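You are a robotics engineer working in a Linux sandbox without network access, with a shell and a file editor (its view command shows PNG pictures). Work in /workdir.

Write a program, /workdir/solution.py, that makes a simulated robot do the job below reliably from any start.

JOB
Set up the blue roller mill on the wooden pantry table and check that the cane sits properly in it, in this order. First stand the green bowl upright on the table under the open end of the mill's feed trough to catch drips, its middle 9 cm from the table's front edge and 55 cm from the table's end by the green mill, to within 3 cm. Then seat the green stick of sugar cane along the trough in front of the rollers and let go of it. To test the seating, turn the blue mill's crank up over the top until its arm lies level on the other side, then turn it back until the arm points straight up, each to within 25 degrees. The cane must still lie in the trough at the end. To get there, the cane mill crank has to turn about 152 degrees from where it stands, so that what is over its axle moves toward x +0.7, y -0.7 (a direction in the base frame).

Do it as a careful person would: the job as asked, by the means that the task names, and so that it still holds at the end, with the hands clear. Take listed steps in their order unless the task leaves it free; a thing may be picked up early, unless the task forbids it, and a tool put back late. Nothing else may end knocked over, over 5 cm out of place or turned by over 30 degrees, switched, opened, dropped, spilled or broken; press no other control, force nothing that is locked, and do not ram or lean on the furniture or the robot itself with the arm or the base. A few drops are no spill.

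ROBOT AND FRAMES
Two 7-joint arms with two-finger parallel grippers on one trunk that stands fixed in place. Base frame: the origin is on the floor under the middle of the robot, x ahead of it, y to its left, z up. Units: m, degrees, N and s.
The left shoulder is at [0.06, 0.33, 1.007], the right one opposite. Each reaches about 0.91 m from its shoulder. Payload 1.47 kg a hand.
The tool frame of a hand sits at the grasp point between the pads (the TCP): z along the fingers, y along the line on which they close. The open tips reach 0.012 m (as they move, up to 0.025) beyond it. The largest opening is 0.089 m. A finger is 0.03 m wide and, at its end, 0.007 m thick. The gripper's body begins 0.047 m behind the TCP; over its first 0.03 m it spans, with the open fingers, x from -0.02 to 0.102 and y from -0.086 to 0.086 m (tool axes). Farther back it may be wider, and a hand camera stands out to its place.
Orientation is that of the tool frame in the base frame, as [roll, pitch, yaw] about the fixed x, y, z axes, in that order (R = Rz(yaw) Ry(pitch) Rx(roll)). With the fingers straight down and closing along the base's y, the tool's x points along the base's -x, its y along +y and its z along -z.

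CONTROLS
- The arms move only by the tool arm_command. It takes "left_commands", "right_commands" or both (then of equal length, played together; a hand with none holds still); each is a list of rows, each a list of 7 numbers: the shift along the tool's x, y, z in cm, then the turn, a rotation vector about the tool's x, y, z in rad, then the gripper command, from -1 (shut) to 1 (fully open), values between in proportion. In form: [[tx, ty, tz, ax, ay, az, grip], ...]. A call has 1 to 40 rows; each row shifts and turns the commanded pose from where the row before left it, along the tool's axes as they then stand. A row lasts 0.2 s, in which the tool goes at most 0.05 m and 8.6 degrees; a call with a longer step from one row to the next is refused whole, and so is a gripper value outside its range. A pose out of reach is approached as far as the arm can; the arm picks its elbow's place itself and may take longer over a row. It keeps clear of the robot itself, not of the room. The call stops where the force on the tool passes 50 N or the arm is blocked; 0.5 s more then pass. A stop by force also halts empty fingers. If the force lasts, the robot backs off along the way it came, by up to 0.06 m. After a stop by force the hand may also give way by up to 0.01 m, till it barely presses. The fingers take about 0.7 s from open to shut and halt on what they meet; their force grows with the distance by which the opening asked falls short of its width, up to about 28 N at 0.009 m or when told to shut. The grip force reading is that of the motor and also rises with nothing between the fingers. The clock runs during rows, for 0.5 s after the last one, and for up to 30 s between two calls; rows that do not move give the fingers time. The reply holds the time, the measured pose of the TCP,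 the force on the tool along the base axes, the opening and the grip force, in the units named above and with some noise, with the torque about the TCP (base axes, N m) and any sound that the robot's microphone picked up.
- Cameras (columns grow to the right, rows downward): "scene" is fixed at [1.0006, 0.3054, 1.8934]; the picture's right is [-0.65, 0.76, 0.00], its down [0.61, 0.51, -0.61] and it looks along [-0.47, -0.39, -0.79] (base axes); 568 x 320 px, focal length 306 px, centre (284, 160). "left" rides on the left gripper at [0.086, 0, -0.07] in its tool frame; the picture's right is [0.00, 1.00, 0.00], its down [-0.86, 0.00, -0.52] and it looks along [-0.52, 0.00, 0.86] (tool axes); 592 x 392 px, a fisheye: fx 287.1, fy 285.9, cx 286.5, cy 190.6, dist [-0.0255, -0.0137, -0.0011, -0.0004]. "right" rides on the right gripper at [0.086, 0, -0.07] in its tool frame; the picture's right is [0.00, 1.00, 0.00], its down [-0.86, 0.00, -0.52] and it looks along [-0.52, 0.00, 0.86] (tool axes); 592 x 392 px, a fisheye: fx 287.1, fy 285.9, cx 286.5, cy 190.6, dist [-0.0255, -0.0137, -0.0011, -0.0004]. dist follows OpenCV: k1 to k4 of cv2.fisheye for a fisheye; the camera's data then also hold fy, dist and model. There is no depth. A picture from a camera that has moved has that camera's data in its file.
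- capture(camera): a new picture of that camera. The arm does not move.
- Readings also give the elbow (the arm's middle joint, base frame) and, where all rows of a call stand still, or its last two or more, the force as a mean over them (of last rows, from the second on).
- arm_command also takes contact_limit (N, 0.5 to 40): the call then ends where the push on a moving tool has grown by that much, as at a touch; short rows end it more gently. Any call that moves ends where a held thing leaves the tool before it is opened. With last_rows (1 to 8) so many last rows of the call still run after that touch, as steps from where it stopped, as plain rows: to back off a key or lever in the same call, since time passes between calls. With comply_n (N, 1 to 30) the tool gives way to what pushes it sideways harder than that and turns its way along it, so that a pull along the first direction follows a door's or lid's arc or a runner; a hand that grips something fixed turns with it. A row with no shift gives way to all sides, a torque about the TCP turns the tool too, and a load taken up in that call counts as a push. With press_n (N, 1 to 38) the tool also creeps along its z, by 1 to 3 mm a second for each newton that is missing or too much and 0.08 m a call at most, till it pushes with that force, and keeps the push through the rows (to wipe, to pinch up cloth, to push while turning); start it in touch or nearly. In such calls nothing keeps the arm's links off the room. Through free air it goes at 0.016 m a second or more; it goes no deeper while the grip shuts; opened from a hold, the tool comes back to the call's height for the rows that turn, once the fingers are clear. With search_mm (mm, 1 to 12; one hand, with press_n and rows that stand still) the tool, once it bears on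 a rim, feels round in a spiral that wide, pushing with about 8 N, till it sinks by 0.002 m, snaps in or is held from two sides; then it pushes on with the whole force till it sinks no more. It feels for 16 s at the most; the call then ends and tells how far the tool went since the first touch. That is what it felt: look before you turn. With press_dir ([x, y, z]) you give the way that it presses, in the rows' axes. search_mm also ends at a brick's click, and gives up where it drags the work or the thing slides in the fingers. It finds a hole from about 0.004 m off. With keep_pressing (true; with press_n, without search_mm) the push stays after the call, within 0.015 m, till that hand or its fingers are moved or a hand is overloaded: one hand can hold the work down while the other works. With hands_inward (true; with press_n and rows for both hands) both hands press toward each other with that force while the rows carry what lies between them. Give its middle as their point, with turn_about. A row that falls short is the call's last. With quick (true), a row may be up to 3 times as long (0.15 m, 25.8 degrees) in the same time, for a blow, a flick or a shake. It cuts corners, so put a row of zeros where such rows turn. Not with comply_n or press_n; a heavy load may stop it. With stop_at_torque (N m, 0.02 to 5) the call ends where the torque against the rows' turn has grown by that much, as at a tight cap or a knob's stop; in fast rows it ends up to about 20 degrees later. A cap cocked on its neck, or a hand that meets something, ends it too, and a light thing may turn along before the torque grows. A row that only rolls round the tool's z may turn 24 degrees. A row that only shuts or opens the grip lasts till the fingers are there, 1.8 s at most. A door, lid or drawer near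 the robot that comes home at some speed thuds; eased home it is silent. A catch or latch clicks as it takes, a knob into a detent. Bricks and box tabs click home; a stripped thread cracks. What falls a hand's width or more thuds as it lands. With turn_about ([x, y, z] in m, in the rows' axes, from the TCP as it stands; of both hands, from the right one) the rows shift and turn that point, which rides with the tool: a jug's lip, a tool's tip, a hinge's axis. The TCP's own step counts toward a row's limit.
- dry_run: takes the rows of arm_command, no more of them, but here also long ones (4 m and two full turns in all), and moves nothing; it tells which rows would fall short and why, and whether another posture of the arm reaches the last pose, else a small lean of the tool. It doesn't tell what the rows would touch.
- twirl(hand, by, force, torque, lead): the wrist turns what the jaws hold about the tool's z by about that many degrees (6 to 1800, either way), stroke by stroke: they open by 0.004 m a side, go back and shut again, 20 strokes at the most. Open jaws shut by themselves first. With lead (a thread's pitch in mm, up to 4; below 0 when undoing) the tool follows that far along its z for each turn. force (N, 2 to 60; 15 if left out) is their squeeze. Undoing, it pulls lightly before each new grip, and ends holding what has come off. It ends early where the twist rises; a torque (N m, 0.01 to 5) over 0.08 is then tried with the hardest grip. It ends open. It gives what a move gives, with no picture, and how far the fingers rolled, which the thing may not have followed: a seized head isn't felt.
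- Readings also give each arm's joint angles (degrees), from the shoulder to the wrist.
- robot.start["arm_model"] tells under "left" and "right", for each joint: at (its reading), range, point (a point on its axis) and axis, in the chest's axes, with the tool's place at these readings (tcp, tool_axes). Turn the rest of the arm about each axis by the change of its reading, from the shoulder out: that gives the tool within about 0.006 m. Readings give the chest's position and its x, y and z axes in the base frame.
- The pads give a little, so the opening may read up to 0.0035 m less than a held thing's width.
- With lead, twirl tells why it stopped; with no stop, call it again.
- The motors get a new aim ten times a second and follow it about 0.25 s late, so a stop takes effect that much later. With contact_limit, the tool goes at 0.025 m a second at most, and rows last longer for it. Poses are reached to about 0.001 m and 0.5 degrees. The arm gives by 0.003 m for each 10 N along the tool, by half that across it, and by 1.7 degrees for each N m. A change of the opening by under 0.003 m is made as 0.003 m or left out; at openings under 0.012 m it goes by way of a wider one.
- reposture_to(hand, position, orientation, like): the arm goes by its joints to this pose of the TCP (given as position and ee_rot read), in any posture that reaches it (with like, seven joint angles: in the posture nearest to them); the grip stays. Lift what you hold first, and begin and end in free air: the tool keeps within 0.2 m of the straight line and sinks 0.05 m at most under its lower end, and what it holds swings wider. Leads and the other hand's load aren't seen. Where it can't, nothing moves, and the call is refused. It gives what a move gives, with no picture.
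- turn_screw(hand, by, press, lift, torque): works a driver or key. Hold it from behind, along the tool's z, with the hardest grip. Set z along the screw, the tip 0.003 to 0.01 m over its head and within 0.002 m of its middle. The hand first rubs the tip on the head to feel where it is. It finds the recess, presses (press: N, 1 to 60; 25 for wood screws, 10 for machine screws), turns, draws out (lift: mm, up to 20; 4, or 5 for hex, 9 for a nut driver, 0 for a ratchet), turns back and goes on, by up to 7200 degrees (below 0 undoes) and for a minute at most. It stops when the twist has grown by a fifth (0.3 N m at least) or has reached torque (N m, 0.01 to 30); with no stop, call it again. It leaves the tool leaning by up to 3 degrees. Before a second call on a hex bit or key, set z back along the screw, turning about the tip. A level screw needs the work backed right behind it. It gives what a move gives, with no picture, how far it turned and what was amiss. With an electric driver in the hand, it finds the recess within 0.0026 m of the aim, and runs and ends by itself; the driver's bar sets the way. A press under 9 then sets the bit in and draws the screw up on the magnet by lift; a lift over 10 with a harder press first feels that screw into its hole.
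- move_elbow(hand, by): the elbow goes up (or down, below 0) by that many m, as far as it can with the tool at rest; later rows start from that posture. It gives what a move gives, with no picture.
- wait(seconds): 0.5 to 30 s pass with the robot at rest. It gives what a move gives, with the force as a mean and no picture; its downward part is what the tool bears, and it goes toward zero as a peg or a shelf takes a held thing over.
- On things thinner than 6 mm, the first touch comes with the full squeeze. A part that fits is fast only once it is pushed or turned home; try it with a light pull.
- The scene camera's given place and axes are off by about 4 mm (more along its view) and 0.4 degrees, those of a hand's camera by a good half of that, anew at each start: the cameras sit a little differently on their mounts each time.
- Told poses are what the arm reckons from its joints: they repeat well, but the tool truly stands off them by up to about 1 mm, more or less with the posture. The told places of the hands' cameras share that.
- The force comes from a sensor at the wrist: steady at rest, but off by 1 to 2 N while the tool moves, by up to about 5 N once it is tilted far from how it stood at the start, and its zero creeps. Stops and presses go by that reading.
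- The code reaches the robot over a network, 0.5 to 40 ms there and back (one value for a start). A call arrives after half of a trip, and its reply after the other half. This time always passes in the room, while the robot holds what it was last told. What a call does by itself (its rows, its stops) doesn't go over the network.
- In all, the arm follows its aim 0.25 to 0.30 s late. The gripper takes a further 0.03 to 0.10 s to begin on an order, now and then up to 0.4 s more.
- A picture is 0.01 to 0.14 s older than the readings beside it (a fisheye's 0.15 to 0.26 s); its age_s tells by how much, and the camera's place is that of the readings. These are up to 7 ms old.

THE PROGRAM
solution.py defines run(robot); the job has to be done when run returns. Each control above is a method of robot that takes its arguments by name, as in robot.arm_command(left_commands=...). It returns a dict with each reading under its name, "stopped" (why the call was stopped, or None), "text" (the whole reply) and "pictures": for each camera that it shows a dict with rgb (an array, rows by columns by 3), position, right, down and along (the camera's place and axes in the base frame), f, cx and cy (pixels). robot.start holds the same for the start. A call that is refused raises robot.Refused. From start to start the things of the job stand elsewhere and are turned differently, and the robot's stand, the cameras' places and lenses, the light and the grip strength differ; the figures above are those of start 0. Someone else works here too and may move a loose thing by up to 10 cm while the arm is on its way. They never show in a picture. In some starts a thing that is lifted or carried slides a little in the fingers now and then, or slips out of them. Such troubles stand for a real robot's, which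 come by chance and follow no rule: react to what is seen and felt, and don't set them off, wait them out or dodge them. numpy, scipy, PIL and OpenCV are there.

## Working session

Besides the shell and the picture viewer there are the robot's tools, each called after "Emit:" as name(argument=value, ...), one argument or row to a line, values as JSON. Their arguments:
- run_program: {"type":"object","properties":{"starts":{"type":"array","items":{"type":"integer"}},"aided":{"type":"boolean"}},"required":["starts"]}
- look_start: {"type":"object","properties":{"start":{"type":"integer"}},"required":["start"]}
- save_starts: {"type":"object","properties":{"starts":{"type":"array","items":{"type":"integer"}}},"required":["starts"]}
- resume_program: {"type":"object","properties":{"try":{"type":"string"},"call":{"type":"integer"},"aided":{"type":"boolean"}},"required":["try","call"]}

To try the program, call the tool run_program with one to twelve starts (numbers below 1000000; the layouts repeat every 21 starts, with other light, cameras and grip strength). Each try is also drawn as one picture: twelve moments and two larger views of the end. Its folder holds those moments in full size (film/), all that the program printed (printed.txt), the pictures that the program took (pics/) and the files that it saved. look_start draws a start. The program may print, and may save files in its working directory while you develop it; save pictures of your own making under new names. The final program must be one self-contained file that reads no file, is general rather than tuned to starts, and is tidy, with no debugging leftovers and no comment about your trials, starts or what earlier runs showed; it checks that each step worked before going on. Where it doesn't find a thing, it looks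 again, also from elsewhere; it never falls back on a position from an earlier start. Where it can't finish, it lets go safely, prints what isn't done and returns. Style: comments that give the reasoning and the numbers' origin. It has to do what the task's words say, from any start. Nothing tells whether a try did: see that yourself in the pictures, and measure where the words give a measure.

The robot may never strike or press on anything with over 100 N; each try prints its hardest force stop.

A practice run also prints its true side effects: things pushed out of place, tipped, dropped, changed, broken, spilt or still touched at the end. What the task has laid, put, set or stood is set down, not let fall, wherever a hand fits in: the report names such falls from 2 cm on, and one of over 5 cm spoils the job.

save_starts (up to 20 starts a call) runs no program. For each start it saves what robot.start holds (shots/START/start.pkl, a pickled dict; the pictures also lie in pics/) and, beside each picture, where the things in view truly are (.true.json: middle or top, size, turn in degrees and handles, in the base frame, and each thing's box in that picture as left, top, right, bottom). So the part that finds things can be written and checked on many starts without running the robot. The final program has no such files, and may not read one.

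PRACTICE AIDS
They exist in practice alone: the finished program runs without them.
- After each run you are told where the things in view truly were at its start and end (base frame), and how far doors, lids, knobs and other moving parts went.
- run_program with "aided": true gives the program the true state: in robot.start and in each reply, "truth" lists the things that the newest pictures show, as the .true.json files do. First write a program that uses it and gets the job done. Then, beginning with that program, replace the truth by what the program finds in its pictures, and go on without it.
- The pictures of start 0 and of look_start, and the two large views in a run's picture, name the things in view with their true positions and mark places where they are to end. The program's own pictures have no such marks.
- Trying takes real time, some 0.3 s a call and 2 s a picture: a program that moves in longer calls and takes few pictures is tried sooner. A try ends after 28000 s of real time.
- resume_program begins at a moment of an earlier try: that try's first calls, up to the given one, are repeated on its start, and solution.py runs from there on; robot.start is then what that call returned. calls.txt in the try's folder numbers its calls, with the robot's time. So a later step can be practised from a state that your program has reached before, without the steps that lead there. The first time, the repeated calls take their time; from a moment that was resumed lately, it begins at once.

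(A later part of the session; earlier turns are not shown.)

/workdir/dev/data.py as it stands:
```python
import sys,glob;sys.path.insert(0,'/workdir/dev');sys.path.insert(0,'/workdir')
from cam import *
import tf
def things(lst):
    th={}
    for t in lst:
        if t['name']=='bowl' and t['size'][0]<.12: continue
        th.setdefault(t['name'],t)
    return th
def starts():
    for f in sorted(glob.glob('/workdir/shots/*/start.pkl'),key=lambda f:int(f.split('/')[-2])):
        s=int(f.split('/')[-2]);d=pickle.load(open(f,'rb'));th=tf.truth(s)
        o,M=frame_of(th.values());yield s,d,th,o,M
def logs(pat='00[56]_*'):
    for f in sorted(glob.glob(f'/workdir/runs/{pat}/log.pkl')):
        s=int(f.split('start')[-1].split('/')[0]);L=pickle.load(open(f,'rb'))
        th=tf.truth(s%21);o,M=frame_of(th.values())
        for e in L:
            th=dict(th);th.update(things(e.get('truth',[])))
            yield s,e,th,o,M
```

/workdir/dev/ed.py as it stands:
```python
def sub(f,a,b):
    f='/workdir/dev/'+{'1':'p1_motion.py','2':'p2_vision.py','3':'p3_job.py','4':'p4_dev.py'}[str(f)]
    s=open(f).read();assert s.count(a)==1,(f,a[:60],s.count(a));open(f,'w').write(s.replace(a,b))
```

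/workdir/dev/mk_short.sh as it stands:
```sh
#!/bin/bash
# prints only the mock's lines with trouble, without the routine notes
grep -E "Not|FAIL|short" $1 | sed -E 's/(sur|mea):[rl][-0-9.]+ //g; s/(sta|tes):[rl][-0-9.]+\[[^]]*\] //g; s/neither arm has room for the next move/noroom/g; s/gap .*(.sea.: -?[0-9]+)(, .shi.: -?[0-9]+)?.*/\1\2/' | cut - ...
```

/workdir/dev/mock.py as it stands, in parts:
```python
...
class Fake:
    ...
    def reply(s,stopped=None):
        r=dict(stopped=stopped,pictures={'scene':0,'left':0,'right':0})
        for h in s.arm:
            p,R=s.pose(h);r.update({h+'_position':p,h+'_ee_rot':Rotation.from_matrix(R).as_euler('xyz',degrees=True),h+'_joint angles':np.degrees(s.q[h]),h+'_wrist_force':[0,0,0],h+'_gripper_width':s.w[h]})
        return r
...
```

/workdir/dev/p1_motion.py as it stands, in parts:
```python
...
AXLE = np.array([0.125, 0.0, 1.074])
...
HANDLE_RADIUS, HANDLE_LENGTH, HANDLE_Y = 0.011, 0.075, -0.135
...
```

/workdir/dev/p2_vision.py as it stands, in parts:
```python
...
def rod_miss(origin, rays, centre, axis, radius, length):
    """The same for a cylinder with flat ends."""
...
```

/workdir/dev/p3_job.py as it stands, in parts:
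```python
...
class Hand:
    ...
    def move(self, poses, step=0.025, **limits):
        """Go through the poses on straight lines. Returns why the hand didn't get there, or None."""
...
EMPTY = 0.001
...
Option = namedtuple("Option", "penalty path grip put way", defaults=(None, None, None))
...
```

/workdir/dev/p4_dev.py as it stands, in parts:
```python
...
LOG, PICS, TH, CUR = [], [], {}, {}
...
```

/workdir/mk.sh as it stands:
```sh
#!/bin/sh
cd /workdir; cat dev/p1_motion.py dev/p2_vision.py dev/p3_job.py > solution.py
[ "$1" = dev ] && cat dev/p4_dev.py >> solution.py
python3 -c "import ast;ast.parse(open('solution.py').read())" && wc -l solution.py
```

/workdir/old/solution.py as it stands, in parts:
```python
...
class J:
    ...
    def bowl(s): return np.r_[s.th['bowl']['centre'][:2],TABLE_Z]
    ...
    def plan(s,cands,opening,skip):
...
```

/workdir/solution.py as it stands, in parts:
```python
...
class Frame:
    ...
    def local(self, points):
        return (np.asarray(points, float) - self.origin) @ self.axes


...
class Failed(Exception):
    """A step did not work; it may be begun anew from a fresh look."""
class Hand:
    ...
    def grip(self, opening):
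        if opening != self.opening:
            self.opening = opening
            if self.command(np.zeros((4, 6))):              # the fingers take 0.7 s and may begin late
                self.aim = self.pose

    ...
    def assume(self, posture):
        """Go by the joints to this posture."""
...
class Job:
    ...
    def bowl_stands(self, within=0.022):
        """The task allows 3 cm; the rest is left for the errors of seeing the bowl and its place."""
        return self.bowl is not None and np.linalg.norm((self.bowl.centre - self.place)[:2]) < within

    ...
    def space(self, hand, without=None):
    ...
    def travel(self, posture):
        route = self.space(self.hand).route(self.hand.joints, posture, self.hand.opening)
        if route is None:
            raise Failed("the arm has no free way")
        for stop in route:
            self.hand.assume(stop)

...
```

```bash
cd /workdir && python3 - <<'EOF'
import sys;sys.path.insert(0,'dev')
from ed import sub
sub(1,'''CRANK_BOXES = [(AXLE + [-x, -0.175, -z], AXLE + [x, -0.085, z]) for x, z in ((0.162, 0.08), (0.13, 0.13), (0.08, 0.162))]''',
'''CRANK_BOXES = [(AXLE + [-x, -0.175, -z], AXLE + [x, -0.085, z])
               for x, z in ((0.162, 0.08), (0.13, 0.13), (0.08, 0.162))]''')
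sub(2,'''    for x, inner, outer, back, front in ((0.014, y, y + 0.013, -0.03, tip), (0.012, y + 0.002, y + 0.027, -0.06, tip - 0.042)):
''','''    finger, knuckle = (0.014, y, y + 0.013, -0.03, tip), (0.012, y + 0.002, y + 0.027, -0.06, tip - 0.042)
    for x, inner, outer, back, front in (finger, knuckle):
''')
sub(2,'''        return np.isfinite(mill) | (rod_miss(origin, rays, self.handle, self.mill.along, HANDLE_RADIUS, HANDLE_LENGTH) < 0)
''','''        handle = rod_miss(origin, rays, self.handle, self.mill.along, HANDLE_RADIUS, HANDLE_LENGTH)
        return np.isfinite(mill) | (handle < 0)
''')
sub(3,'''        position, angles, joints, force, self.width = (
            reply[f"{self.name}_{key}"] for key in ("position", "ee_rot", "joint angles", "wrist_force", "gripper_width"))
''','''        keys = "position", "ee_rot", "joint angles", "wrist_force", "gripper_width"
        position, angles, joints, force, self.width = (reply[f"{self.name}_{key}"] for key in keys)
''')
sub(3,'''                rows.append([*(100 * (after[0] - position) @ axes), *Rotation.from_matrix(axes.T @ after[1]).as_rotvec()])
''','''                row_turn = Rotation.from_matrix(axes.T @ after[1]).as_rotvec()
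                rows.append([*(100 * (after[0] - position) @ axes), *row_turn])     # rows count in cm
''')
sub(3,'''                    options.append(Option(tilt + yaw + 2 * abs(skew) + 10 * (abs(back) + lift), path, grip, put, corners))
''','''                    penalty = tilt + yaw + 2 * abs(skew) + 10 * (abs(back) + lift)      # the plainest way wins
                    options.append(Option(penalty, path, grip, put, corners))
''')
sub(3,'''        options = []
        for sign, tilt, back, share in itertools.product((1, -1), np.radians([22, 30, 38, 46]), (0.03, 0.045), (1, 2, 3, 4)):
''','''        options, tilts = [], np.radians([22, 30, 38, 46])
        for sign, tilt, back, quarters in itertools.product((1, -1), tilts, (0.03, 0.045), (1, 2, 3, 4)):
''')
sub(3,"4)[share - 1]","4)[quarters - 1]")
sub(3,"- 0.4 * share, path","- 0.4 * quarters, path")
sub(3,'''        if self.hand.width < EMPTY:
            self.held = None
        if not low''','''        if not low''')
sub(3,"        if self.held is not None:\n            self.hand.move(self.trail","        if self.held is not None and self.hand.width > EMPTY:\n            self.hand.move(self.trail")
sub(3,'''        """Lay a cane that can't be seated from where it lies on the free stretch between the two mills.
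''','''        """Move a cane that lies too awkwardly to be seated onto the free stretch between the two mills.
''')
sub(3,'''        """Push a cane that lies too far out in the trough home, with the shut fingertips on its rear end."""''','''        """Push home a cane that lies too far out in the trough, with the shut fingertips on its rear end."""''')
sub(3,'''# One way to do a step: what speaks against it, the poses to be checked, how to grip and where to put down.''','''# One way to do a step: what speaks against it, the poses to be checked, how to grip, where to put down,
# and the corners of the way there.''')
sub(3,"ATTEMPTS = 10\n","ATTEMPTS = 10               # two do when nothing goes wrong: the work, and the last look over it\n")
EOF
./mk.sh; export OMP_NUM_THREADS=1; (for k in 2 3 4 5 6; do python3 dev/mock.py '(0,1,6,20,3,7)' bowl $k; done > /tmp/mb1.txt 2>&1) & (for k in 7 8 9 10 11; do python3 dev/mock.py '(0,1,6,20,17,11)' bowl $k; done > /tmp/mb2.txt 2>&1); wait; cat /tmp/mb1.txt /tmp/mb2.txt > /tmp/mb.txt; dev/mk_short.sh /tmp/mb.txt | grep -v "Done short:test_c" | cut -c1-110
```

```text
1262 solution.py
20 B [114. 255.] C [-137.  220.] Not  FAIL stand_: noroom gap {'ben': 9000, 'sur': 192} 2s
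6 B [ 57. 198.] C [-138.  220.] Done sea:r0.4[ 0 50] short:test_c 'sea': 9
1 B [ 85. 214.] C [-137.  220.] Not  FAIL stand_: noroom gap {'ben': 9000, 'sur': 193} 5s
20 B [105. 233.] C [-137.  220.] Not  FAIL stand_: noroom gap {'ben': 9000, 'sur': 193} 3s
1 B [ 98. 245.] C [-137.  220.] Not  FAIL stand_: noroom gap {'ben': 9000, 'sur': 193} 3s
done: 56 of 60
```

```bash
cd /workdir && cp dev/p3_job.py /tmp/p3_keep.py && python3 - <<'EOF'
import sys;sys.path.insert(0,'dev')
from ed import sub
sub(3,"range(-30, 121, 15), (0, 10, 20, 30), (1, -1)","range(-30, 121, 15), range(0, 51, 10), (1, -1)")
sub(3,"options.append(Option(0.06 * tilt, path, grip, put))","options.append(Option((tilt / 20) ** 2 + 0.02 * tilt, path, grip, put))")
EOF
export OMP_NUM_THREADS=1; (for k in 2 3 4 5 6; do python3 dev/mock.py '(0,1,6,20,3,7)' bowl $k; done > /tmp/mb1.txt 2>&1) & (for k in 7 8 9 10 11; do python3 dev/mock.py '(0,1,6,20,17,11)' bowl $k; done > /tmp/mb2.txt 2>&1); wait; cat /tmp/mb1.txt /tmp/mb2.txt | grep -E "Not|sta:[rl][3-9]" | sed -E 's/ C \[[^]]*\]//; s/sur:r0.0//; s/sea:.*//' | cut -c1-100
```

```text
1 B [ 93. 182.] Done  sta:l4.8[85 23] 
20 B [114. 255.] Done  FAIL stand_: the arm has no free way sta:r7.2[67 67] 
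1 B [ 85. 214.] Done  sta:r4.8[85 23] 
20 B [105. 233.] Done  sta:r7.2[82 48] 
1 B [ 98. 245.] Done  sta:r7.2[82 48] 
```

```bash
cd /workdir && ./mk.sh dev && sed -i 's/range(0, 51, 10)/CUR["tilts"].pop(0) if CUR["tilts"] else (0, 10, 20)/' solution.py && cat >> solution.py <<'EOF'

_sb = Job.stand_bowl
def _sb2(self):
    CUR.setdefault('tilts', [(50,) if self.mill.local(self.bowl.centre)[1] < .23 else (40,)])
    _sb(self)
Job.stand_bowl = _sb2
Job.undone = lambda self: [] if self.bowl_stands() else ['bowl']
Job.cane_seated = lambda self: True
Job.test_crank = lambda self: None
EOF
```

```text
1339 solution.py
```

Emit:
run_program(
  starts=[43,83,22],
  aided=true,
)

```text
start 43: the program ran to its end; ended at 58 s after 31 calls; force stops 0; side effects: none; picture: runs/016_start43/film.png
truly, at the start (base frame, m): bowl middle [0.858, -0.062, 0.868], turned 125.0 degrees; pantry table top [0.556, -0.457, 0.84], turned -45.0 degrees; piece of sugar cane middle [0.752, 0.054, 0.853], turned -135.0 degrees; cane mill trough top [0.694, -0.198, 1.027], turned -45.0 degrees; cane mill crank middle [0.627, -0.299, 1.128], turned to 118.0 degrees (shut 0.0, open 360.0)
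truly, at the end (base frame, m): bowl middle [0.612, -0.127, 0.868], turned 116.0 degrees; pantry table top [0.556, -0.457, 0.84], turned -45.0 degrees; piece of sugar cane middle [0.752, 0.054, 0.853], turned -135.0 degrees; cane mill trough top [0.694, -0.198, 1.027], turned -45.0 degrees; cane mill crank middle [0.627, -0.299, 1.128], turned to 118.0 degrees (shut 0.0, open 360.0); upper cane roller middle [0.782, -0.287, 1.074], turned to -118.0 degrees (shut 0.0, open 360.0); lower cane roller middle [0.782, -0.287, 1.006], turned to 118.0 degrees (shut 0.0, open 360.0); walnut middle [0.461, -0.28, 0.856], turned -48.0 degrees; bar glass middle [0.782, -0.287, 0.887], turned -45.0 degrees; wooden nut dish middle [0.45, -0.308, 0.856], turned -45.0 degrees; walnut middle [0.457, -0.325, 0.857], turned -56.0 degrees
truly, parts that move: cane mill crank turns from 0 (shut) to 360 (open) degrees: 118 at the start, 118 to 118 on the way, 118 at the end; upper cane roller turns from 0 (shut) to 360 (open) degrees: -118 at the start, -118 to -118 on the way, -118 at the end; lower cane roller turns from 0 (shut) to 360 (open) degrees: 118 at the start, 118 to 118 on the way, 118 at the end; corn mill crank turns from 0 (shut) to 360 (open) degrees: 0 at the start, 0 to 0 on the way, 0 at the end
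Done: the bowl stands in its place, the cane lies in the trough, the crank went over and back.
t 57.5 ['the arm has no free way']

start 83: the program ran to its end; ended at 45 s after 28 calls; force stops 0; side effects: none; picture: runs/016_start83/film.png
truly, at the start (base frame, m): bowl middle [0.903, -0.05, 0.868], turned 156.0 degrees; pantry table top [0.556, -0.457, 0.84], turned -45.0 degrees; piece of sugar cane middle [0.752, 0.054, 0.853], turned -135.0 degrees; cane mill trough top [0.694, -0.198, 1.027], turned -45.0 degrees; cane mill crank middle [0.627, -0.299, 1.128], turned to 118.0 degrees (shut 0.0, open 360.0)
truly, at the end (base frame, m): bowl middle [0.609, -0.132, 0.868], turned 120.0 degrees; pantry table top [0.556, -0.457, 0.84], turned -45.0 degrees; piece of sugar cane middle [0.752, 0.054, 0.853], turned -135.0 degrees; cane mill trough top [0.694, -0.198, 1.027], turned -45.0 degrees; cane mill crank middle [0.627, -0.299, 1.128], turned to 118.0 degrees (shut 0.0, open 360.0); upper cane roller middle [0.782, -0.287, 1.074], turned to -118.0 degrees (shut 0.0, open 360.0); lower cane roller middle [0.782, -0.287, 1.006], turned to 118.0 degrees (shut 0.0, open 360.0); walnut middle [0.461, -0.28, 0.856], turned -48.0 degrees; bar glass middle [0.782, -0.287, 0.887], turned -45.0 degrees; wooden nut dish middle [0.45, -0.308, 0.856], turned -45.0 degrees; walnut middle [0.457, -0.325, 0.857], turned -56.0 degrees; walnut middle [0.421, -0.323, 0.857], turned -44.0 degrees
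truly, parts that move: cane mill crank turns from 0 (shut) to 360 (open) degrees: 118 at the start, 118 to 118 on the way, 118 at the end; upper cane roller turns from 0 (shut) to 360 (open) degrees: -118 at the start, -118 to -118 on the way, -118 at the end; lower cane roller turns from 0 (shut) to 360 (open) degrees: 118 at the start, 118 to 118 on the way, 118 at the end; corn mill crank turns from 0 (shut) to 360 (open) degrees: 0 at the start, 0 to 0 on the way, 0 at the end
Done: the bowl stands in its place, the cane lies in the trough, the crank went over and back.
t 45.1

start 22: the program ran to its end; ended at 51 s after 32 calls; force stops 0; side effects: none; picture: runs/016_start22/film.png
truly, at the start (base frame, m): bowl middle [0.858, -0.062, 0.868], turned 125.0 degrees; pantry table top [0.556, -0.457, 0.84], turned -45.0 degrees; piece of sugar cane middle [0.752, 0.054, 0.853], turned -135.0 degrees; cane mill trough top [0.694, -0.198, 1.027], turned -45.0 degrees; cane mill crank middle [0.627, -0.299, 1.128], turned to 118.0 degrees (shut 0.0, open 360.0)
truly, at the end (base frame, m): bowl middle [0.611, -0.127, 0.868], turned 116.0 degrees; pantry table top [0.556, -0.457, 0.84], turned -45.0 degrees; piece of sugar cane middle [0.752, 0.054, 0.853], turned -135.0 degrees; cane mill trough top [0.694, -0.198, 1.027], turned -45.0 degrees; cane mill crank middle [0.627, -0.299, 1.128], turned to 118.0 degrees (shut 0.0, open 360.0); upper cane roller middle [0.782, -0.287, 1.074], turned to -118.0 degrees (shut 0.0, open 360.0); lower cane roller middle [0.782, -0.287, 1.006], turned to 118.0 degrees (shut 0.0, open 360.0); walnut middle [0.461, -0.28, 0.856], turned -48.0 degrees; bar glass middle [0.782, -0.287, 0.887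], turned -45.0 degrees; wooden nut dish middle [0.45, -0.308, 0.856], turned -45.0 degrees; walnut middle [0.457, -0.325, 0.857], turned -56.0 degrees
truly, parts that move: cane mill crank turns from 0 (shut) to 360 (open) degrees: 118 at the start, 118 to 118 on the way, 118 at the end; upper cane roller turns from 0 (shut) to 360 (open) degrees: -118 at the start, -118 to -118 on the way, -118 at the end; lower cane roller turns from 0 (shut) to 360 (open) degrees: 118 at the start, 118 to 118 on the way, 118 at the end; corn mill crank turns from 0 (shut) to 360 (open) degrees: 0 at the start, 0 to 0 on the way, 0 at the end
Done: the bowl stands in its place, the cane lies in the trough, the crank went over and back.
t 51.3 ['the arm has no free way']
```

```bash
cd /workdir && ./mk.sh >/dev/null; for d in $(ls -d runs/* | tail -3); do echo == $d; awk '/^stand_bowl/{n++} n==1' $d/log.txt | grep -E "begin|arm [lr]|FAIL|lower|stand_bowl" | cut -c1-110 | tail -9; grep pic $d/log.txt | tail -1; done
```

```text
== runs/016_start22
stand_bowl
FAILED the arm has no free way
 begin right pen 0.00 z[ 11.  16. -98.] q[  21.   22.    7.   53.   -6.   95. -108.] (0.1s)
  #32 pic7 right t=51.3 B[-109   -8  868]t0 C[-137  219  853]y-90h31 K-62.0
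== runs/016_start43
stand_bowl
FAILED the arm has no free way
 begin right pen 0.00 z[ 11.  16. -98.] q[  22.   22.    7.   51.   -6.   96. -108.] (0.1s)
  #31 pic7 right t=57.5 B[-108   -8  868]t0 C[-137  219  853]y-90h31 K-62.0
== runs/016_start83
  #18 arm r t=27.9 p [-78 219 929] F [-1.3  3.7  0.8] w 0.0064  
  #19 arm r t=31.2 p [-173  -10  931] F [-0.4  1.7 -0.7] w 0.0048  
  #20 arm r t=33.4 p [-173  -10  908] F [-0.6  1.3 -0.8] w 0.0048 stopped in row 8 (right hand): the force on 
 lower 7.5 (0.0s)
  #21 arm r t=35.9 p [-173  -10  908] F [-0.7  1.6  1. ] w 0.0299  
  #22 arm r t=37.3 p [-207  -10  992] F [-0.1  1.3  0.8] w 0.0299  
 stand_bowl [-112  -14  896]ax[  0   0 100] (2.9s)
  #26 arm r t=44.1 p [-149    7 1200] F [-0.1  0.8  0.4] w 0.0889  
 begin right pen 0.00 z[ 11.  16. -98.] q[  25.   22.    1.   52.   -3.   95. -109.] (0.1s)
  #28 pic6 right t=45.1 B[-107  -13  868]t0 C[-137  219  853]y-90h31 K-62.0
```

```bash
cd /workdir && grep -E "begin|arm [lr]|rep [lr]" runs/016_start83/log.txt | cut -c1-100 | sed -n 3,14p; python3 - <<'EOF'
import sys;sys.path.insert(0,'dev')
from ed import sub
sub(3,'''            # A stronger lean reaches farther, but tips the bowl by as much until it is levelled again.
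''','''            # A stronger lean reaches farther, but tips the bowl by as much until it is levelled again,
            # so its penalty grows steeply.
''')
sub(3,'''        _, hand, option, posture = min(plans, key=lambda plan: plan[0])
        if hand is not self.hand:
            self.travel(self.hand.arm.home)
            self.hand = hand
        self.travel(posture)
        hand.grip(opening)
        return option
''','''        for _, hand, option, posture in sorted(plans, key=lambda plan: plan[0]):
            if hand is not self.hand and self.travel(self.hand.arm.home):
                self.hand = hand
            if hand is self.hand and self.travel(posture):
                hand.grip(opening)
                return option
        raise Failed("neither arm has room for the next move")
''')
sub(3,'''        if not plans:
            raise Failed("neither arm has room for the next move")
''','')
sub(3,'''    def travel(self, posture):
        route = self.space(self.hand).route(self.hand.joints, posture, self.hand.opening)
        if route is None:
            raise Failed("the arm has no free way")
        for stop in route:
            self.hand.assume(stop)
''','''    def travel(self, posture):
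        """Take the working arm to this posture, if it has a free way there."""
        route = self.space(self.hand).route(self.hand.joints, posture, self.hand.opening)
        for stop in route or []:
            self.hand.assume(stop)
        return route is not None
''')
EOF
./mk.sh; awk 'length>120{print FNR": "length}' solution.py; export OMP_NUM_THREADS=1; python3 dev/mock.py 'range(0,21,2)' > /tmp/m1.txt 2>&1 & python3 dev/mock.py 'range(1,21,2)' > /tmp/m2.txt 2>&1; wait; cat /tmp/m1.txt /tmp/m2.txt > /tmp/m.txt; dev/mk_short.sh /tmp/m.txt; grep -oE "sta:[rl][0-9.]+" /tmp/m.txt | sort | uniq -c
```

```text
  #5 rep r t=10.2 p [ -42  116 1103] F [-1.4  3.1  2.5] w 0.0889  
  #6 rep r t=11.9 p [-88 174 940] F [-1.6  3.5  2.8] w 0.0889  
  #7 arm r t=13.9 p [-88 174 941] F [-1.6  3.5  2.9] w 0.0396  
 begin right pen 4.80 z[ 76.  44. -47.] q[ 30.  41.   3.  81. -84.  43.  18.] (0.9s)
  #10 arm r t=17.2 p [-67 192 928] F [-1.6  3.3  3. ] w 0.0396  
  #13 arm r t=20.1 p [-51 201 918] F [-1.7  3.4  2.9] w 0.0396  
  #16 arm r t=23.8 p [-18 219 899] F [-1.6  3.6  2.8] w 0.0396  
  #17 arm r t=25.6 p [-19 218 898] F [-2.1  3.7  3.1] w 0.0064  
  #18 arm r t=27.9 p [-78 219 929] F [-1.3  3.7  0.8] w 0.0064  
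  #19 arm r t=31.2 p [-173  -10  931] F [-0.4  1.7 -0.7] w 0.0048  
  #20 arm r t=33.4 p [-173  -10  908] F [-0.6  1.3 -0.8] w 0.0048 stopped in row 8 (right hand): the
  #21 arm r t=35.9 p [-173  -10  908] F [-0.7  1.6  1. ] w 0.0299  
1261 solution.py
done: 21 of 21
      1 sta:l0.5
      1 sta:l1.4
     17 sta:r0.0
      2 sta:r0.5
```

```bash
cd /workdir && ./mk.sh && grep -c "truth\|pickle\|open(" solution.py; cp solution.py /tmp/sol_v1.py; md5sum solution.py
```

```text
1261 solution.py
0
2683dd92b8d93e5cd0f70eef759eb92f  solution.py
```

Emit:
run_program(
  starts=[100,101,102,103,104,105,106,107,111,112,118,119],
)

```text
start 100: the program ran to its end; ended at 189 s after 113 calls; force stops 0; side effects: none; picture: runs/017_start100/film.png
truly, at the start (base frame, m): bowl middle [0.781, -0.091, 0.868], turned 120.0 degrees; pantry table top [0.521, -0.492, 0.84], turned -45.0 degrees; piece of sugar cane middle [0.717, 0.019, 0.853], turned -135.0 degrees; cane mill trough top [0.658, -0.234, 1.027], turned -45.0 degrees; cane mill crank middle [0.592, -0.334, 1.128], turned to 118.0 degrees (shut 0.0, open 360.0)
truly, at the end (base frame, m): bowl middle [0.576, -0.159, 0.868], turned 112.0 degrees; pantry table top [0.521, -0.492, 0.84], turned -45.0 degrees; piece of sugar cane middle [0.663, -0.238, 1.04], turned 134.0 degrees; cane mill trough top [0.658, -0.234, 1.027], turned -45.0 degrees; cane mill crank middle [0.662, -0.404, 1.188], turned to 179.0 degrees (shut 0.0, open 360.0); upper cane roller middle [0.747, -0.322, 1.074], turned to -179.0 degrees (shut 0.0, open 360.0); lower cane roller middle [0.747, -0.322, 1.006], turned to 179.0 degrees (shut 0.0, open 360.0); walnut middle [0.426, -0.315, 0.856], turned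 -48.0 degrees; bar glass middle [0.747, -0.322, 0.887], turned -45.0 degrees; wooden nut dish middle [0.415, -0.343, 0.856], turned -45.0 degrees; walnut middle [0.422, -0.361, 0.857], turned -56.0 degrees
truly, parts that move: cane mill crank turns from 0 (shut) to 360 (open) degrees: 118 at the start, 118 to 268.8 on the way, 179 at the end; upper cane roller turns from 0 (shut) to 360 (open) degrees: -118 at the start, -268.8 to -118 on the way, -179 at the end; lower cane roller turns from 0 (shut) to 360 (open) degrees: 118 at the start, 118 to 268.8 on the way, 179 at the end; corn mill crank turns from 0 (shut) to 360 (open) degrees: 0 at the start, 0 to 0 on the way, 0 at the end; nut cracker lever turns from -100 (shut) to 0 (open) degrees: -100 at the start, -100 to -100 on the way, -100 at the end
Done: the bowl stands in its place, the cane lies in the trough, the crank went over and back.

start 101: the program ran to its end; ended at 186 s after 114 calls; force stops 0; side effects: none; picture: runs/017_start101/film.png
truly, at the start (base frame, m): bowl middle [0.836, -0.096, 0.868], turned 155.0 degrees; pantry table top [0.521, -0.492, 0.84], turned -45.0 degrees; piece of sugar cane middle [0.717, 0.019, 0.853], turned -135.0 degrees; cane mill trough top [0.658, -0.234, 1.027], turned -45.0 degrees; cane mill crank middle [0.592, -0.334, 1.128], turned to 118.0 degrees (shut 0.0, open 360.0)
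truly, at the end (base frame, m): bowl middle [0.575, -0.16, 0.868], turned 124.0 degrees; pantry table top [0.521, -0.492, 0.84], turned -45.0 degrees; piece of sugar cane middle [0.666, -0.242, 1.04], turned 135.0 degrees; cane mill trough top [0.658, -0.234, 1.027], turned -45.0 degrees; cane mill crank middle [0.663, -0.406, 1.188], turned to 180.0 degrees (shut 0.0, open 360.0); upper cane roller middle [0.747, -0.322, 1.074], turned to -180.0 degrees (shut 0.0, open 360.0); lower cane roller middle [0.747, -0.322, 1.006], turned to 180.0 degrees (shut 0.0, open 360.0); walnut middle [0.426, -0.315, 0.856], turned -48.0 degrees; bar glass middle [0.747, -0.322, 0.887], turned -45.0 degrees; wooden nut dish middle [0.415, -0.343, 0.856], turned -45.0 degrees; walnut middle [0.422, -0.361, 0.857], turned -56.0 degrees; walnut middle [0.386, -0.358, 0.857], turned -44.0 degrees
truly, parts that move: cane mill crank turns from 0 (shut) to 360 (open) degrees: 118 at the start, 118 to 269.1 on the way, 180 at the end; upper cane roller turns from 0 (shut) to 360 (open) degrees: -118 at the start, -269.1 to -118 on the way, -180 at the end; lower cane roller turns from 0 (shut) to 360 (open) degrees: 118 at the start, 118 to 269.1 on the way, 180 at the end; corn mill crank turns from 0 (shut) to 360 (open) degrees: 0 at the start, 0 to 0 on the way, 0 at the end; nut cracker lever turns from -100 (shut) to 0 (open) degrees: -100 at the start, -100 to -100 on the way, -100 at the end
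Done: the bowl stands in its place, the cane lies in the trough, the crank went over and back.

start 102: the program ran to its end; ended at 191 s after 113 calls; force stops 0; side effects: none; picture: runs/017_start102/film.png
truly, at the start (base frame, m): bowl middle [0.759, -0.145, 0.868], turned -77.0 degrees; pantry table top [0.521, -0.492, 0.84], turned -45.0 degrees; piece of sugar cane middle [0.717, 0.019, 0.853], turned -135.0 degrees; cane mill trough top [0.658, -0.234, 1.027], turned -45.0 degrees; cane mill crank middle [0.592, -0.334, 1.128], turned to 118.0 degrees (shut 0.0, open 360.0)
truly, at the end (base frame, m): bowl middle [0.575, -0.161, 0.868], turned -75.0 degrees; pantry table top [0.521, -0.492, 0.84], turned -45.0 degrees; piece of sugar cane middle [0.667, -0.241, 1.04], turned 135.0 degrees; cane mill trough top [0.658, -0.234, 1.027], turned -45.0 degrees; cane mill crank middle [0.663, -0.405, 1.188], turned to 179.9 degrees (shut 0.0, open 360.0); upper cane roller middle [0.747, -0.322, 1.074], turned to -179.9 degrees (shut 0.0, open 360.0); lower cane roller middle [0.747, -0.322, 1.006], turned to 179.9 degrees (shut 0.0, open 360.0); walnut middle [0.426, -0.315, 0.856], turned -48.0 degrees; bar glass middle [0.747, -0.322, 0.887], turned -45.0 degrees; wooden nut dish middle [0.415, -0.343, 0.856], turned -45.0 degrees; walnut middle [0.422, -0.361, 0.857], turned -56.0 degrees
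truly, parts that move: cane mill crank turns from 0 (shut) to 360 (open) degrees: 118 at the start, 118 to 269.6 on the way, 179.9 at the end; upper cane roller turns from 0 (shut) to 360 (open) degrees: -118 at the start, -269.6 to -118 on the way, -179.9 at the end; lower cane roller turns from 0 (shut) to 360 (open) degrees: 118 at the start, 118 to 269.6 on the way, 179.9 at the end; corn mill crank turns from 0 (shut) to 360 (open) degrees: 0 at the start, 0 to 0 on the way, 0 at the end; nut cracker lever turns from -100 (shut) to 0 (open) degrees: -100 at the start, -100 to -100 on the way, -100 at the end
Done: the bowl stands in its place, the cane lies in the trough, the crank went over and back.

start 103: the program ran to its end; ended at 194 s after 112 calls; force stops 0; side effects: none; picture: runs/017_start103/film.png
truly, at the start (base frame, m): bowl middle [0.653, -0.229, 0.868], turned -61.0 degrees; pantry table top [0.45, -0.563, 0.84], turned -45.0 degrees; piece of sugar cane middle [0.646, -0.052, 0.853], turned -135.0 degrees; cane mill trough top [0.588, -0.305, 1.027], turned -45.0 degrees; cane mill crank middle [0.521, -0.405, 1.128], turned to 118.0 degrees (shut 0.0, open 360.0)
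truly, at the end (base frame, m): bowl middle [0.509, -0.23, 0.868], turned -30.0 degrees; pantry table top [0.45, -0.563, 0.84], turned -45.0 degrees; piece of sugar cane middle [0.592, -0.309, 1.04], turned 134.0 degrees; cane mill trough top [0.588, -0.305, 1.027], turned -45.0 degrees; cane mill crank middle [0.592, -0.476, 1.188], turned to 179.6 degrees (shut 0.0, open 360.0); upper cane roller middle [0.676, -0.393, 1.074], turned to -179.6 degrees (shut 0.0, open 360.0); lower cane roller middle [0.676, -0.393, 1.006], turned to 179.6 degrees (shut 0.0, open 360.0); walnut middle [0.355, -0.386, 0.856], turned -48.0 degrees; bar glass middle [0.676, -0.393, 0.887], turned -45.0 degrees; wooden nut dish middle [0.344, -0.414, 0.856], turned -45.0 degrees; walnut middle [0.351, -0.431, 0.857], turned -56.0 degrees; walnut middle [0.315, -0.429, 0.857], turned -44.0 degrees
truly, parts that move: cane mill crank turns from 0 (shut) to 360 (open) degrees: 118 at the start, 118 to 269 on the way, 179.6 at the end; upper cane roller turns from 0 (shut) to 360 (open) degrees: -118 at the start, -269 to -118 on the way, -179.6 at the end; lower cane roller turns from 0 (shut) to 360 (open) degrees: 118 at the start, 118 to 269 on the way, 179.6 at the end; corn mill crank turns from 0 (shut) to 360 (open) degrees: 0 at the start, 0 to 0 on the way, 0 at the end; nut cracker lever turns from -100 (shut) to 0 (open) degrees: -100 at the start, -100 to -100 on the way, -100 at the end
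Done: the bowl stands in its place, the cane lies in the trough, the crank went over and back.

start 104: the program ran to its end; ended at 190 s after 115 calls; force stops 0; side effects: none; picture: runs/017_start104/film.png
truly, at the start (base frame, m): bowl middle [0.903, -0.05, 0.868], turned 156.0 degrees; pantry table top [0.556, -0.457, 0.84], turned -45.0 degrees; piece of sugar cane middle [0.752, 0.054, 0.853], turned -135.0 degrees; cane mill trough top [0.694, -0.199, 1.027], turned -45.0 degrees; cane mill crank middle [0.627, -0.299, 1.128], turned to 118.0 degrees (shut 0.0, open 360.0)
truly, at the end (base frame, m): bowl middle [0.611, -0.124, 0.868], turned 171.0 degrees; pantry table top [0.556, -0.457, 0.84], turned -45.0 degrees; piece of sugar cane middle [0.701, -0.205, 1.04], turned 135.0 degrees; cane mill trough top [0.694, -0.199, 1.027], turned -45.0 degrees; cane mill crank middle [0.698, -0.37, 1.188], turned to 179.9 degrees (shut 0.0, open 360.0); upper cane roller middle [0.782, -0.287, 1.074], turned to -179.9 degrees (shut 0.0, open 360.0); lower cane roller middle [0.782, -0.287, 1.006], turned to 179.9 degrees (shut 0.0, open 360.0); walnut middle [0.461, -0.28, 0.856], turned -48.0 degrees; bar glass middle [0.782, -0.287, 0.887], turned -45.0 degrees; wooden nut dish middle [0.45, -0.308, 0.856], turned -45.0 degrees; walnut middle [0.457, -0.325, 0.857], turned -56.0 degrees
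truly, parts that move: cane mill crank turns from 0 (shut) to 360 (open) degrees: 118 at the start, 118 to 270.2 on the way, 179.9 at the end; upper cane roller turns from 0 (shut) to 360 (open) degrees: -118 at the start, -270.2 to -118 on the way, -179.9 at the end; lower cane roller turns from 0 (shut) to 360 (open) degrees: 118 at the start, 118 to 270.2 on the way, 179.9 at the end; corn mill crank turns from 0 (shut) to 360 (open) degrees: 0 at the start, 0 to 0 on the way, 0 at the end; nut cracker lever turns from -100 (shut) to 0 (open) degrees: -100 at the start, -100 to -100 on the way, -100 at the end
Done: the bowl stands in its place, the cane lies in the trough, the crank went over and back.

start 105: the program ran to its end; ended at 190 s after 113 calls; force stops 0; side effects: none; picture: runs/017_start105/film.png
truly, at the start (base frame, m): bowl middle [0.78, -0.084, 0.868], turned 138.0 degrees; pantry table top [0.556, -0.457, 0.84], turned -45.0 degrees; piece of sugar cane middle [0.752, 0.054, 0.853], turned -135.0 degrees; cane mill trough top [0.694, -0.199, 1.027], turned -45.0 degrees; cane mill crank middle [0.627, -0.299, 1.128], turned to 118.0 degrees (shut 0.0, open 360.0)
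truly, at the end (base frame, m): bowl middle [0.614, -0.125, 0.868], turned 120.0 degrees; pantry table top [0.556, -0.457, 0.84], turned -45.0 degrees; piece of sugar cane middle [0.7, -0.204, 1.04], turned 136.0 degrees; cane mill trough top [0.694, -0.199, 1.027], turned -45.0 degrees; cane mill crank middle [0.698, -0.37, 1.188], turned to 179.6 degrees (shut 0.0, open 360.0); upper cane roller middle [0.782, -0.287, 1.074], turned to -179.6 degrees (shut 0.0, open 360.0); lower cane roller middle [0.782, -0.287, 1.006], turned to 179.6 degrees (shut 0.0, open 360.0); walnut middle [0.461, -0.28, 0.856], turned -48.0 degrees; bar glass middle [0.782, -0.287, 0.887], turned -45.0 degrees; wooden nut dish middle [0.45, -0.308, 0.856], turned -45.0 degrees; walnut middle [0.457, -0.325, 0.857], turned -56.0 degrees
truly, parts that move: cane mill crank turns from 0 (shut) to 360 (open) degrees: 118 at the start, 118 to 269.3 on the way, 179.6 at the end; upper cane roller turns from 0 (shut) to 360 (open) degrees: -118 at the start, -269.3 to -118 on the way, -179.6 at the end; lower cane roller turns from 0 (shut) to 360 (open) degrees: 118 at the start, 118 to 269.3 on the way, 179.6 at the end; corn mill crank turns from 0 (shut) to 360 (open) degrees: 0 at the start, 0 to 0 on the way, 0 at the end; nut cracker lever turns from -100 (shut) to 0 (open) degrees: -100 at the start, -100 to -100 on the way, -100 at the end
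Done: the bowl stands in its place, the cane lies in the trough, the crank went over and back.

start 106: the program ran to its end; ended at 208 s after 129 calls; force stops 0; side effects: none; picture: runs/017_start106/film.png
truly, at the start (base frame, m): bowl middle [0.858, -0.062, 0.868], turned 125.0 degrees; pantry table top [0.556, -0.457, 0.84], turned -45.0 degrees; piece of sugar cane middle [0.752, 0.054, 0.853], turned -135.0 degrees; cane mill trough top [0.694, -0.199, 1.027], turned -45.0 degrees; cane mill crank middle [0.627, -0.299, 1.128], turned to 118.0 degrees (shut 0.0, open 360.0)
truly, at the end (base frame, m): bowl middle [0.613, -0.127, 0.868], turned 119.0 degrees; pantry table top [0.556, -0.457, 0.84], turned -45.0 degrees; piece of sugar cane middle [0.7, -0.204, 1.04], turned 135.0 degrees; cane mill trough top [0.694, -0.199, 1.027], turned -45.0 degrees; cane mill crank middle [0.698, -0.37, 1.188], turned to 179.8 degrees (shut 0.0, open 360.0); upper cane roller middle [0.782, -0.287, 1.074], turned to -179.8 degrees (shut 0.0, open 360.0); lower cane roller middle [0.782, -0.287, 1.006], turned to 179.8 degrees (shut 0.0, open 360.0); walnut middle [0.461, -0.28, 0.856], turned -48.0 degrees; bar glass middle [0.782, -0.287, 0.887], turned -45.0 degrees; wooden nut dish middle [0.45, -0.308, 0.856], turned -45.0 degrees; walnut middle [0.457, -0.325, 0.857], turned -56.0 degrees
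truly, parts that move: cane mill crank turns from 0 (shut) to 360 (open) degrees: 118 at the start, 117 to 269.3 on the way, 179.8 at the end; upper cane roller turns from 0 (shut) to 360 (open) degrees: -118 at the start, -269.3 to -117 on the way, -179.8 at the end; lower cane roller turns from 0 (shut) to 360 (open) degrees: 118 at the start, 117 to 269.3 on the way, 179.8 at the end; corn mill crank turns from 0 (shut) to 360 (open) degrees: 0 at the start, 0 to 0 on the way, 0 at the end; nut cracker lever turns from -100 (shut) to 0 (open) degrees: -100 at the start, -100 to -100 on the way, -100 at the end
Done: the bowl stands in its place, the cane lies in the trough, the crank went over and back.

start 107: the program ran to its end; ended at 206 s after 126 calls; force stops 0; side effects: none; picture: runs/017_start107/film.png
truly, at the start (base frame, m): bowl middle [0.827, -0.077, 0.868], turned -78.0 degrees; pantry table top [0.52, -0.492, 0.84], turned -45.0 degrees; piece of sugar cane middle [0.717, 0.019, 0.853], turned -135.0 degrees; cane mill trough top [0.658, -0.234, 1.027], turned -45.0 degrees; cane mill crank middle [0.592, -0.334, 1.128], turned to 118.0 degrees (shut 0.0, open 360.0)
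truly, at the end (base frame, m): bowl middle [0.576, -0.16, 0.868], turned -87.0 degrees; pantry table top [0.52, -0.492, 0.84], turned -45.0 degrees; piece of sugar cane middle [0.665, -0.241, 1.04], turned 135.0 degrees; cane mill trough top [0.658, -0.234, 1.027], turned -45.0 degrees; cane mill crank middle [0.664, -0.407, 1.188], turned to 180.7 degrees (shut 0.0, open 360.0); upper cane roller middle [0.747, -0.322, 1.074], turned to -180.7 degrees (shut 0.0, open 360.0); lower cane roller middle [0.747, -0.322, 1.006], turned to 180.7 degrees (shut 0.0, open 360.0); walnut middle [0.426, -0.315, 0.856], turned -48.0 degrees; bar glass middle [0.747, -0.322, 0.887], turned -45.0 degrees; wooden nut dish middle [0.414, -0.344, 0.856], turned -45.0 degrees; walnut middle [0.422, -0.361, 0.857], turned -56.0 degrees; walnut middle [0.386, -0.359, 0.857], turned -44.0 degrees
truly, parts that move: cane mill crank turns from 0 (shut) to 360 (open) degrees: 118 at the start, 118 to 270.8 on the way, 180.7 at the end; upper cane roller turns from 0 (shut) to 360 (open) degrees: -118 at the start, -270.8 to -118 on the way, -180.7 at the end; lower cane roller turns from 0 (shut) to 360 (open) degrees: 118 at the start, 118 to 270.8 on the way, 180.7 at the end; corn mill crank turns from 0 (shut) to 360 (open) degrees: 0 at the start, 0 to 0 on the way, 0 at the end; nut cracker lever turns from -100 (shut) to 0 (open) degrees: -100 at the start, -100 to -100 on the way, -100 at the end
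Done: the bowl stands in its place, the cane lies in the trough, the crank went over and back.

start 111: the program ran to its end; ended at 186 s after 114 calls; force stops 0; side effects: none; picture: runs/017_start111/film.png
truly, at the start (base frame, m): bowl middle [0.81, -0.089, 0.868], turned -118.0 degrees; pantry table top [0.556, -0.457, 0.84], turned -45.0 degrees; piece of sugar cane middle [0.752, 0.054, 0.853], turned -135.0 degrees; cane mill trough top [0.694, -0.199, 1.027], turned -45.0 degrees; cane mill crank middle [0.627, -0.299, 1.128], turned to 118.0 degrees (shut 0.0, open 360.0)
truly, at the end (base frame, m): bowl middle [0.611, -0.129, 0.868], turned -135.0 degrees; pantry table top [0.556, -0.457, 0.84], turned -45.0 degrees; piece of sugar cane middle [0.699, -0.205, 1.04], turned 134.0 degrees; cane mill trough top [0.694, -0.199, 1.027], turned -45.0 degrees; cane mill crank middle [0.699, -0.371, 1.188], turned to 180.1 degrees (shut 0.0, open 360.0); upper cane roller middle [0.782, -0.287, 1.074], turned to -180.1 degrees (shut 0.0, open 360.0); lower cane roller middle [0.782, -0.287, 1.006], turned to 180.1 degrees (shut 0.0, open 360.0); walnut middle [0.461, -0.28, 0.856], turned -48.0 degrees; bar glass middle [0.782, -0.287, 0.887], turned -45.0 degrees; wooden nut dish middle [0.45, -0.308, 0.856], turned -45.0 degrees; walnut middle [0.457, -0.325, 0.857], turned -56.0 degrees
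truly, parts that move: cane mill crank turns from 0 (shut) to 360 (open) degrees: 118 at the start, 117.7 to 269.5 on the way, 180.1 at the end; upper cane roller turns from 0 (shut) to 360 (open) degrees: -118 at the start, -269.5 to -117.7 on the way, -180.1 at the end; lower cane roller turns from 0 (shut) to 360 (open) degrees: 118 at the start, 117.7 to 269.5 on the way, 180.1 at the end; corn mill crank turns from 0 (shut) to 360 (open) degrees: 0 at the start, 0 to 0 on the way, 0 at the end; nut cracker lever turns from -100 (shut) to 0 (open) degrees: -100 at the start, -100 to -100 on the way, -100 at the end
Done: the bowl stands in its place, the cane lies in the trough, the crank went over and back.

start 112: the program ran to its end; ended at 183 s after 113 calls; force stops 0; side effects: none; picture: runs/017_start112/film.png
truly, at the start (base frame, m): bowl middle [0.765, -0.181, 0.868], turned 154.0 degrees; pantry table top [0.556, -0.528, 0.84], turned -45.0 degrees; piece of sugar cane middle [0.752, -0.017, 0.853], turned -135.0 degrees; cane mill trough top [0.694, -0.269, 1.027], turned -45.0 degrees; cane mill crank middle [0.627, -0.37, 1.128], turned to 118.0 degrees (shut 0.0, open 360.0)
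truly, at the end (base frame, m): bowl middle [0.609, -0.196, 0.868], turned 153.0 degrees; pantry table top [0.556, -0.528, 0.84], turned -45.0 degrees; piece of sugar cane middle [0.698, -0.275, 1.04], turned 134.0 degrees; cane mill trough top [0.694, -0.269, 1.027], turned -45.0 degrees; cane mill crank middle [0.699, -0.442, 1.188], turned to 180.4 degrees (shut 0.0, open 360.0); upper cane roller middle [0.782, -0.358, 1.074], turned to -180.4 degrees (shut 0.0, open 360.0); lower cane roller middle [0.782, -0.358, 1.006], turned to 180.4 degrees (shut 0.0, open 360.0); walnut middle [0.461, -0.351, 0.856], turned -48.0 degrees; bar glass middle [0.782, -0.358, 0.887], turned -45.0 degrees; wooden nut dish middle [0.45, -0.379, 0.856], turned -45.0 degrees; walnut middle [0.457, -0.396, 0.857], turned -56.0 degrees
truly, parts that move: cane mill crank turns from 0 (shut) to 360 (open) degrees: 118 at the start, 118 to 269.7 on the way, 180.4 at the end; upper cane roller turns from 0 (shut) to 360 (open) degrees: -118 at the start, -269.7 to -118 on the way, -180.4 at the end; lower cane roller turns from 0 (shut) to 360 (open) degrees: 118 at the start, 118 to 269.7 on the way, 180.4 at the end; corn mill crank turns from 0 (shut) to 360 (open) degrees: 0 at the start, 0 to 0 on the way, 0 at the end; nut cracker lever turns from -100 (shut) to 0 (open) degrees: -100 at the start, -100 to -100 on the way, -100 at the end
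Done: the bowl stands in its place, the cane lies in the trough, the crank went over and back.

start 118: the program ran to its end; ended at 191 s after 112 calls; force stops 0; side effects: none; picture: runs/017_start118/film.png
truly, at the start (base frame, m): bowl middle [0.76, -0.258, 0.868], turned -161.0 degrees; pantry table top [0.45, -0.634, 0.84], turned -45.0 degrees; piece of sugar cane middle [0.646, -0.123, 0.853], turned -135.0 degrees; cane mill trough top [0.588, -0.375, 1.027], turned -45.0 degrees; cane mill crank middle [0.521, -0.476, 1.128], turned to 118.0 degrees (shut 0.0, open 360.0)
truly, at the end (base frame, m): bowl middle [0.509, -0.298, 0.868], turned -172.0 degrees; pantry table top [0.45, -0.634, 0.84], turned -45.0 degrees; piece of sugar cane middle [0.596, -0.383, 1.04], turned 135.0 degrees; cane mill trough top [0.588, -0.375, 1.027], turned -45.0 degrees; cane mill crank middle [0.593, -0.547, 1.188], turned to 180.0 degrees (shut 0.0, open 360.0); upper cane roller middle [0.676, -0.464, 1.074], turned to -180.0 degrees (shut 0.0, open 360.0); lower cane roller middle [0.676, -0.464, 1.006], turned to 180.0 degrees (shut 0.0, open 360.0); walnut middle [0.355, -0.457, 0.856], turned -48.0 degrees; bar glass middle [0.676, -0.464, 0.887], turned -45.0 degrees; wooden nut dish middle [0.344, -0.485, 0.856], turned -45.0 degrees; walnut middle [0.351, -0.502, 0.857], turned -56.0 degrees
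truly, parts that move: cane mill crank turns from 0 (shut) to 360 (open) degrees: 118 at the start, 118 to 269.7 on the way, 180 at the end; upper cane roller turns from 0 (shut) to 360 (open) degrees: -118 at the start, -269.7 to -118 on the way, -180 at the end; lower cane roller turns from 0 (shut) to 360 (open) degrees: 118 at the start, 118 to 269.7 on the way, 180 at the end; corn mill crank turns from 0 (shut) to 360 (open) degrees: 0 at the start, 0 to 0 on the way, 0 at the end; nut cracker lever turns from -100 (shut) to 0 (open) degrees: -100 at the start, -100 to -100 on the way, -100 at the end
Done: the bowl stands in its place, the cane lies in the trough, the crank went over and back.

start 119: the program ran to its end; ended at 186 s after 111 calls; force stops 0; side effects: none; picture: runs/017_start119/film.png
truly, at the start (base frame, m): bowl middle [0.473, -0.694, 0.868], turned -21.0 degrees; pantry table top [0.02, -0.716, 0.84], turned -90.0 degrees; piece of sugar cane middle [0.52, -0.493, 0.853], turned -180.0 degrees; cane mill trough top [0.3, -0.631, 1.027], turned -90.0 degrees; cane mill crank middle [0.182, -0.655, 1.128], turned to 118.0 degrees (shut 0.0, open 360.0)
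truly, at the end (base frame, m): bowl middle [0.297, -0.522, 0.868], turned -2.0 degrees; pantry table top [0.02, -0.716, 0.84], turned -90.0 degrees; piece of sugar cane middle [0.299, -0.641, 1.04], turned 89.0 degrees; cane mill trough top [0.3, -0.631, 1.027], turned -90.0 degrees; cane mill crank middle [0.182, -0.756, 1.188], turned to 179.9 degrees (shut 0.0, open 360.0); upper cane roller middle [0.3, -0.756, 1.074], turned to -179.9 degrees (shut 0.0, open 360.0); lower cane roller middle [0.3, -0.756, 1.006], turned to 179.9 degrees (shut 0.0, open 360.0); walnut middle [0.078, -0.524, 0.856], turned -93.0 degrees; bar glass middle [0.3, -0.756, 0.887], turned -90.0 degrees; wooden nut dish middle [0.05, -0.536, 0.856], turned -90.0 degrees; walnut middle [0.043, -0.553, 0.857], turned -101.0 degrees
truly, parts that move: cane mill crank turns from 0 (shut) to 360 (open) degrees: 118 at the start, 118 to 269.7 on the way, 179.9 at the end; upper cane roller turns from 0 (shut) to 360 (open) degrees: -118 at the start, -269.7 to -118 on the way, -179.9 at the end; lower cane roller turns from 0 (shut) to 360 (open) degrees: 118 at the start, 118 to 269.7 on the way, 179.9 at the end; corn mill crank turns from 0 (shut) to 360 (open) degrees: 0 at the start, 0 to 0 on the way, 0 at the end; nut cracker lever turns from -100 (shut) to 0 (open) degrees: -100 at the start, -100 to -100 on the way, -100 at the end
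Done: the bowl stands in its place, the cane lies in the trough, the crank went over and back.
```

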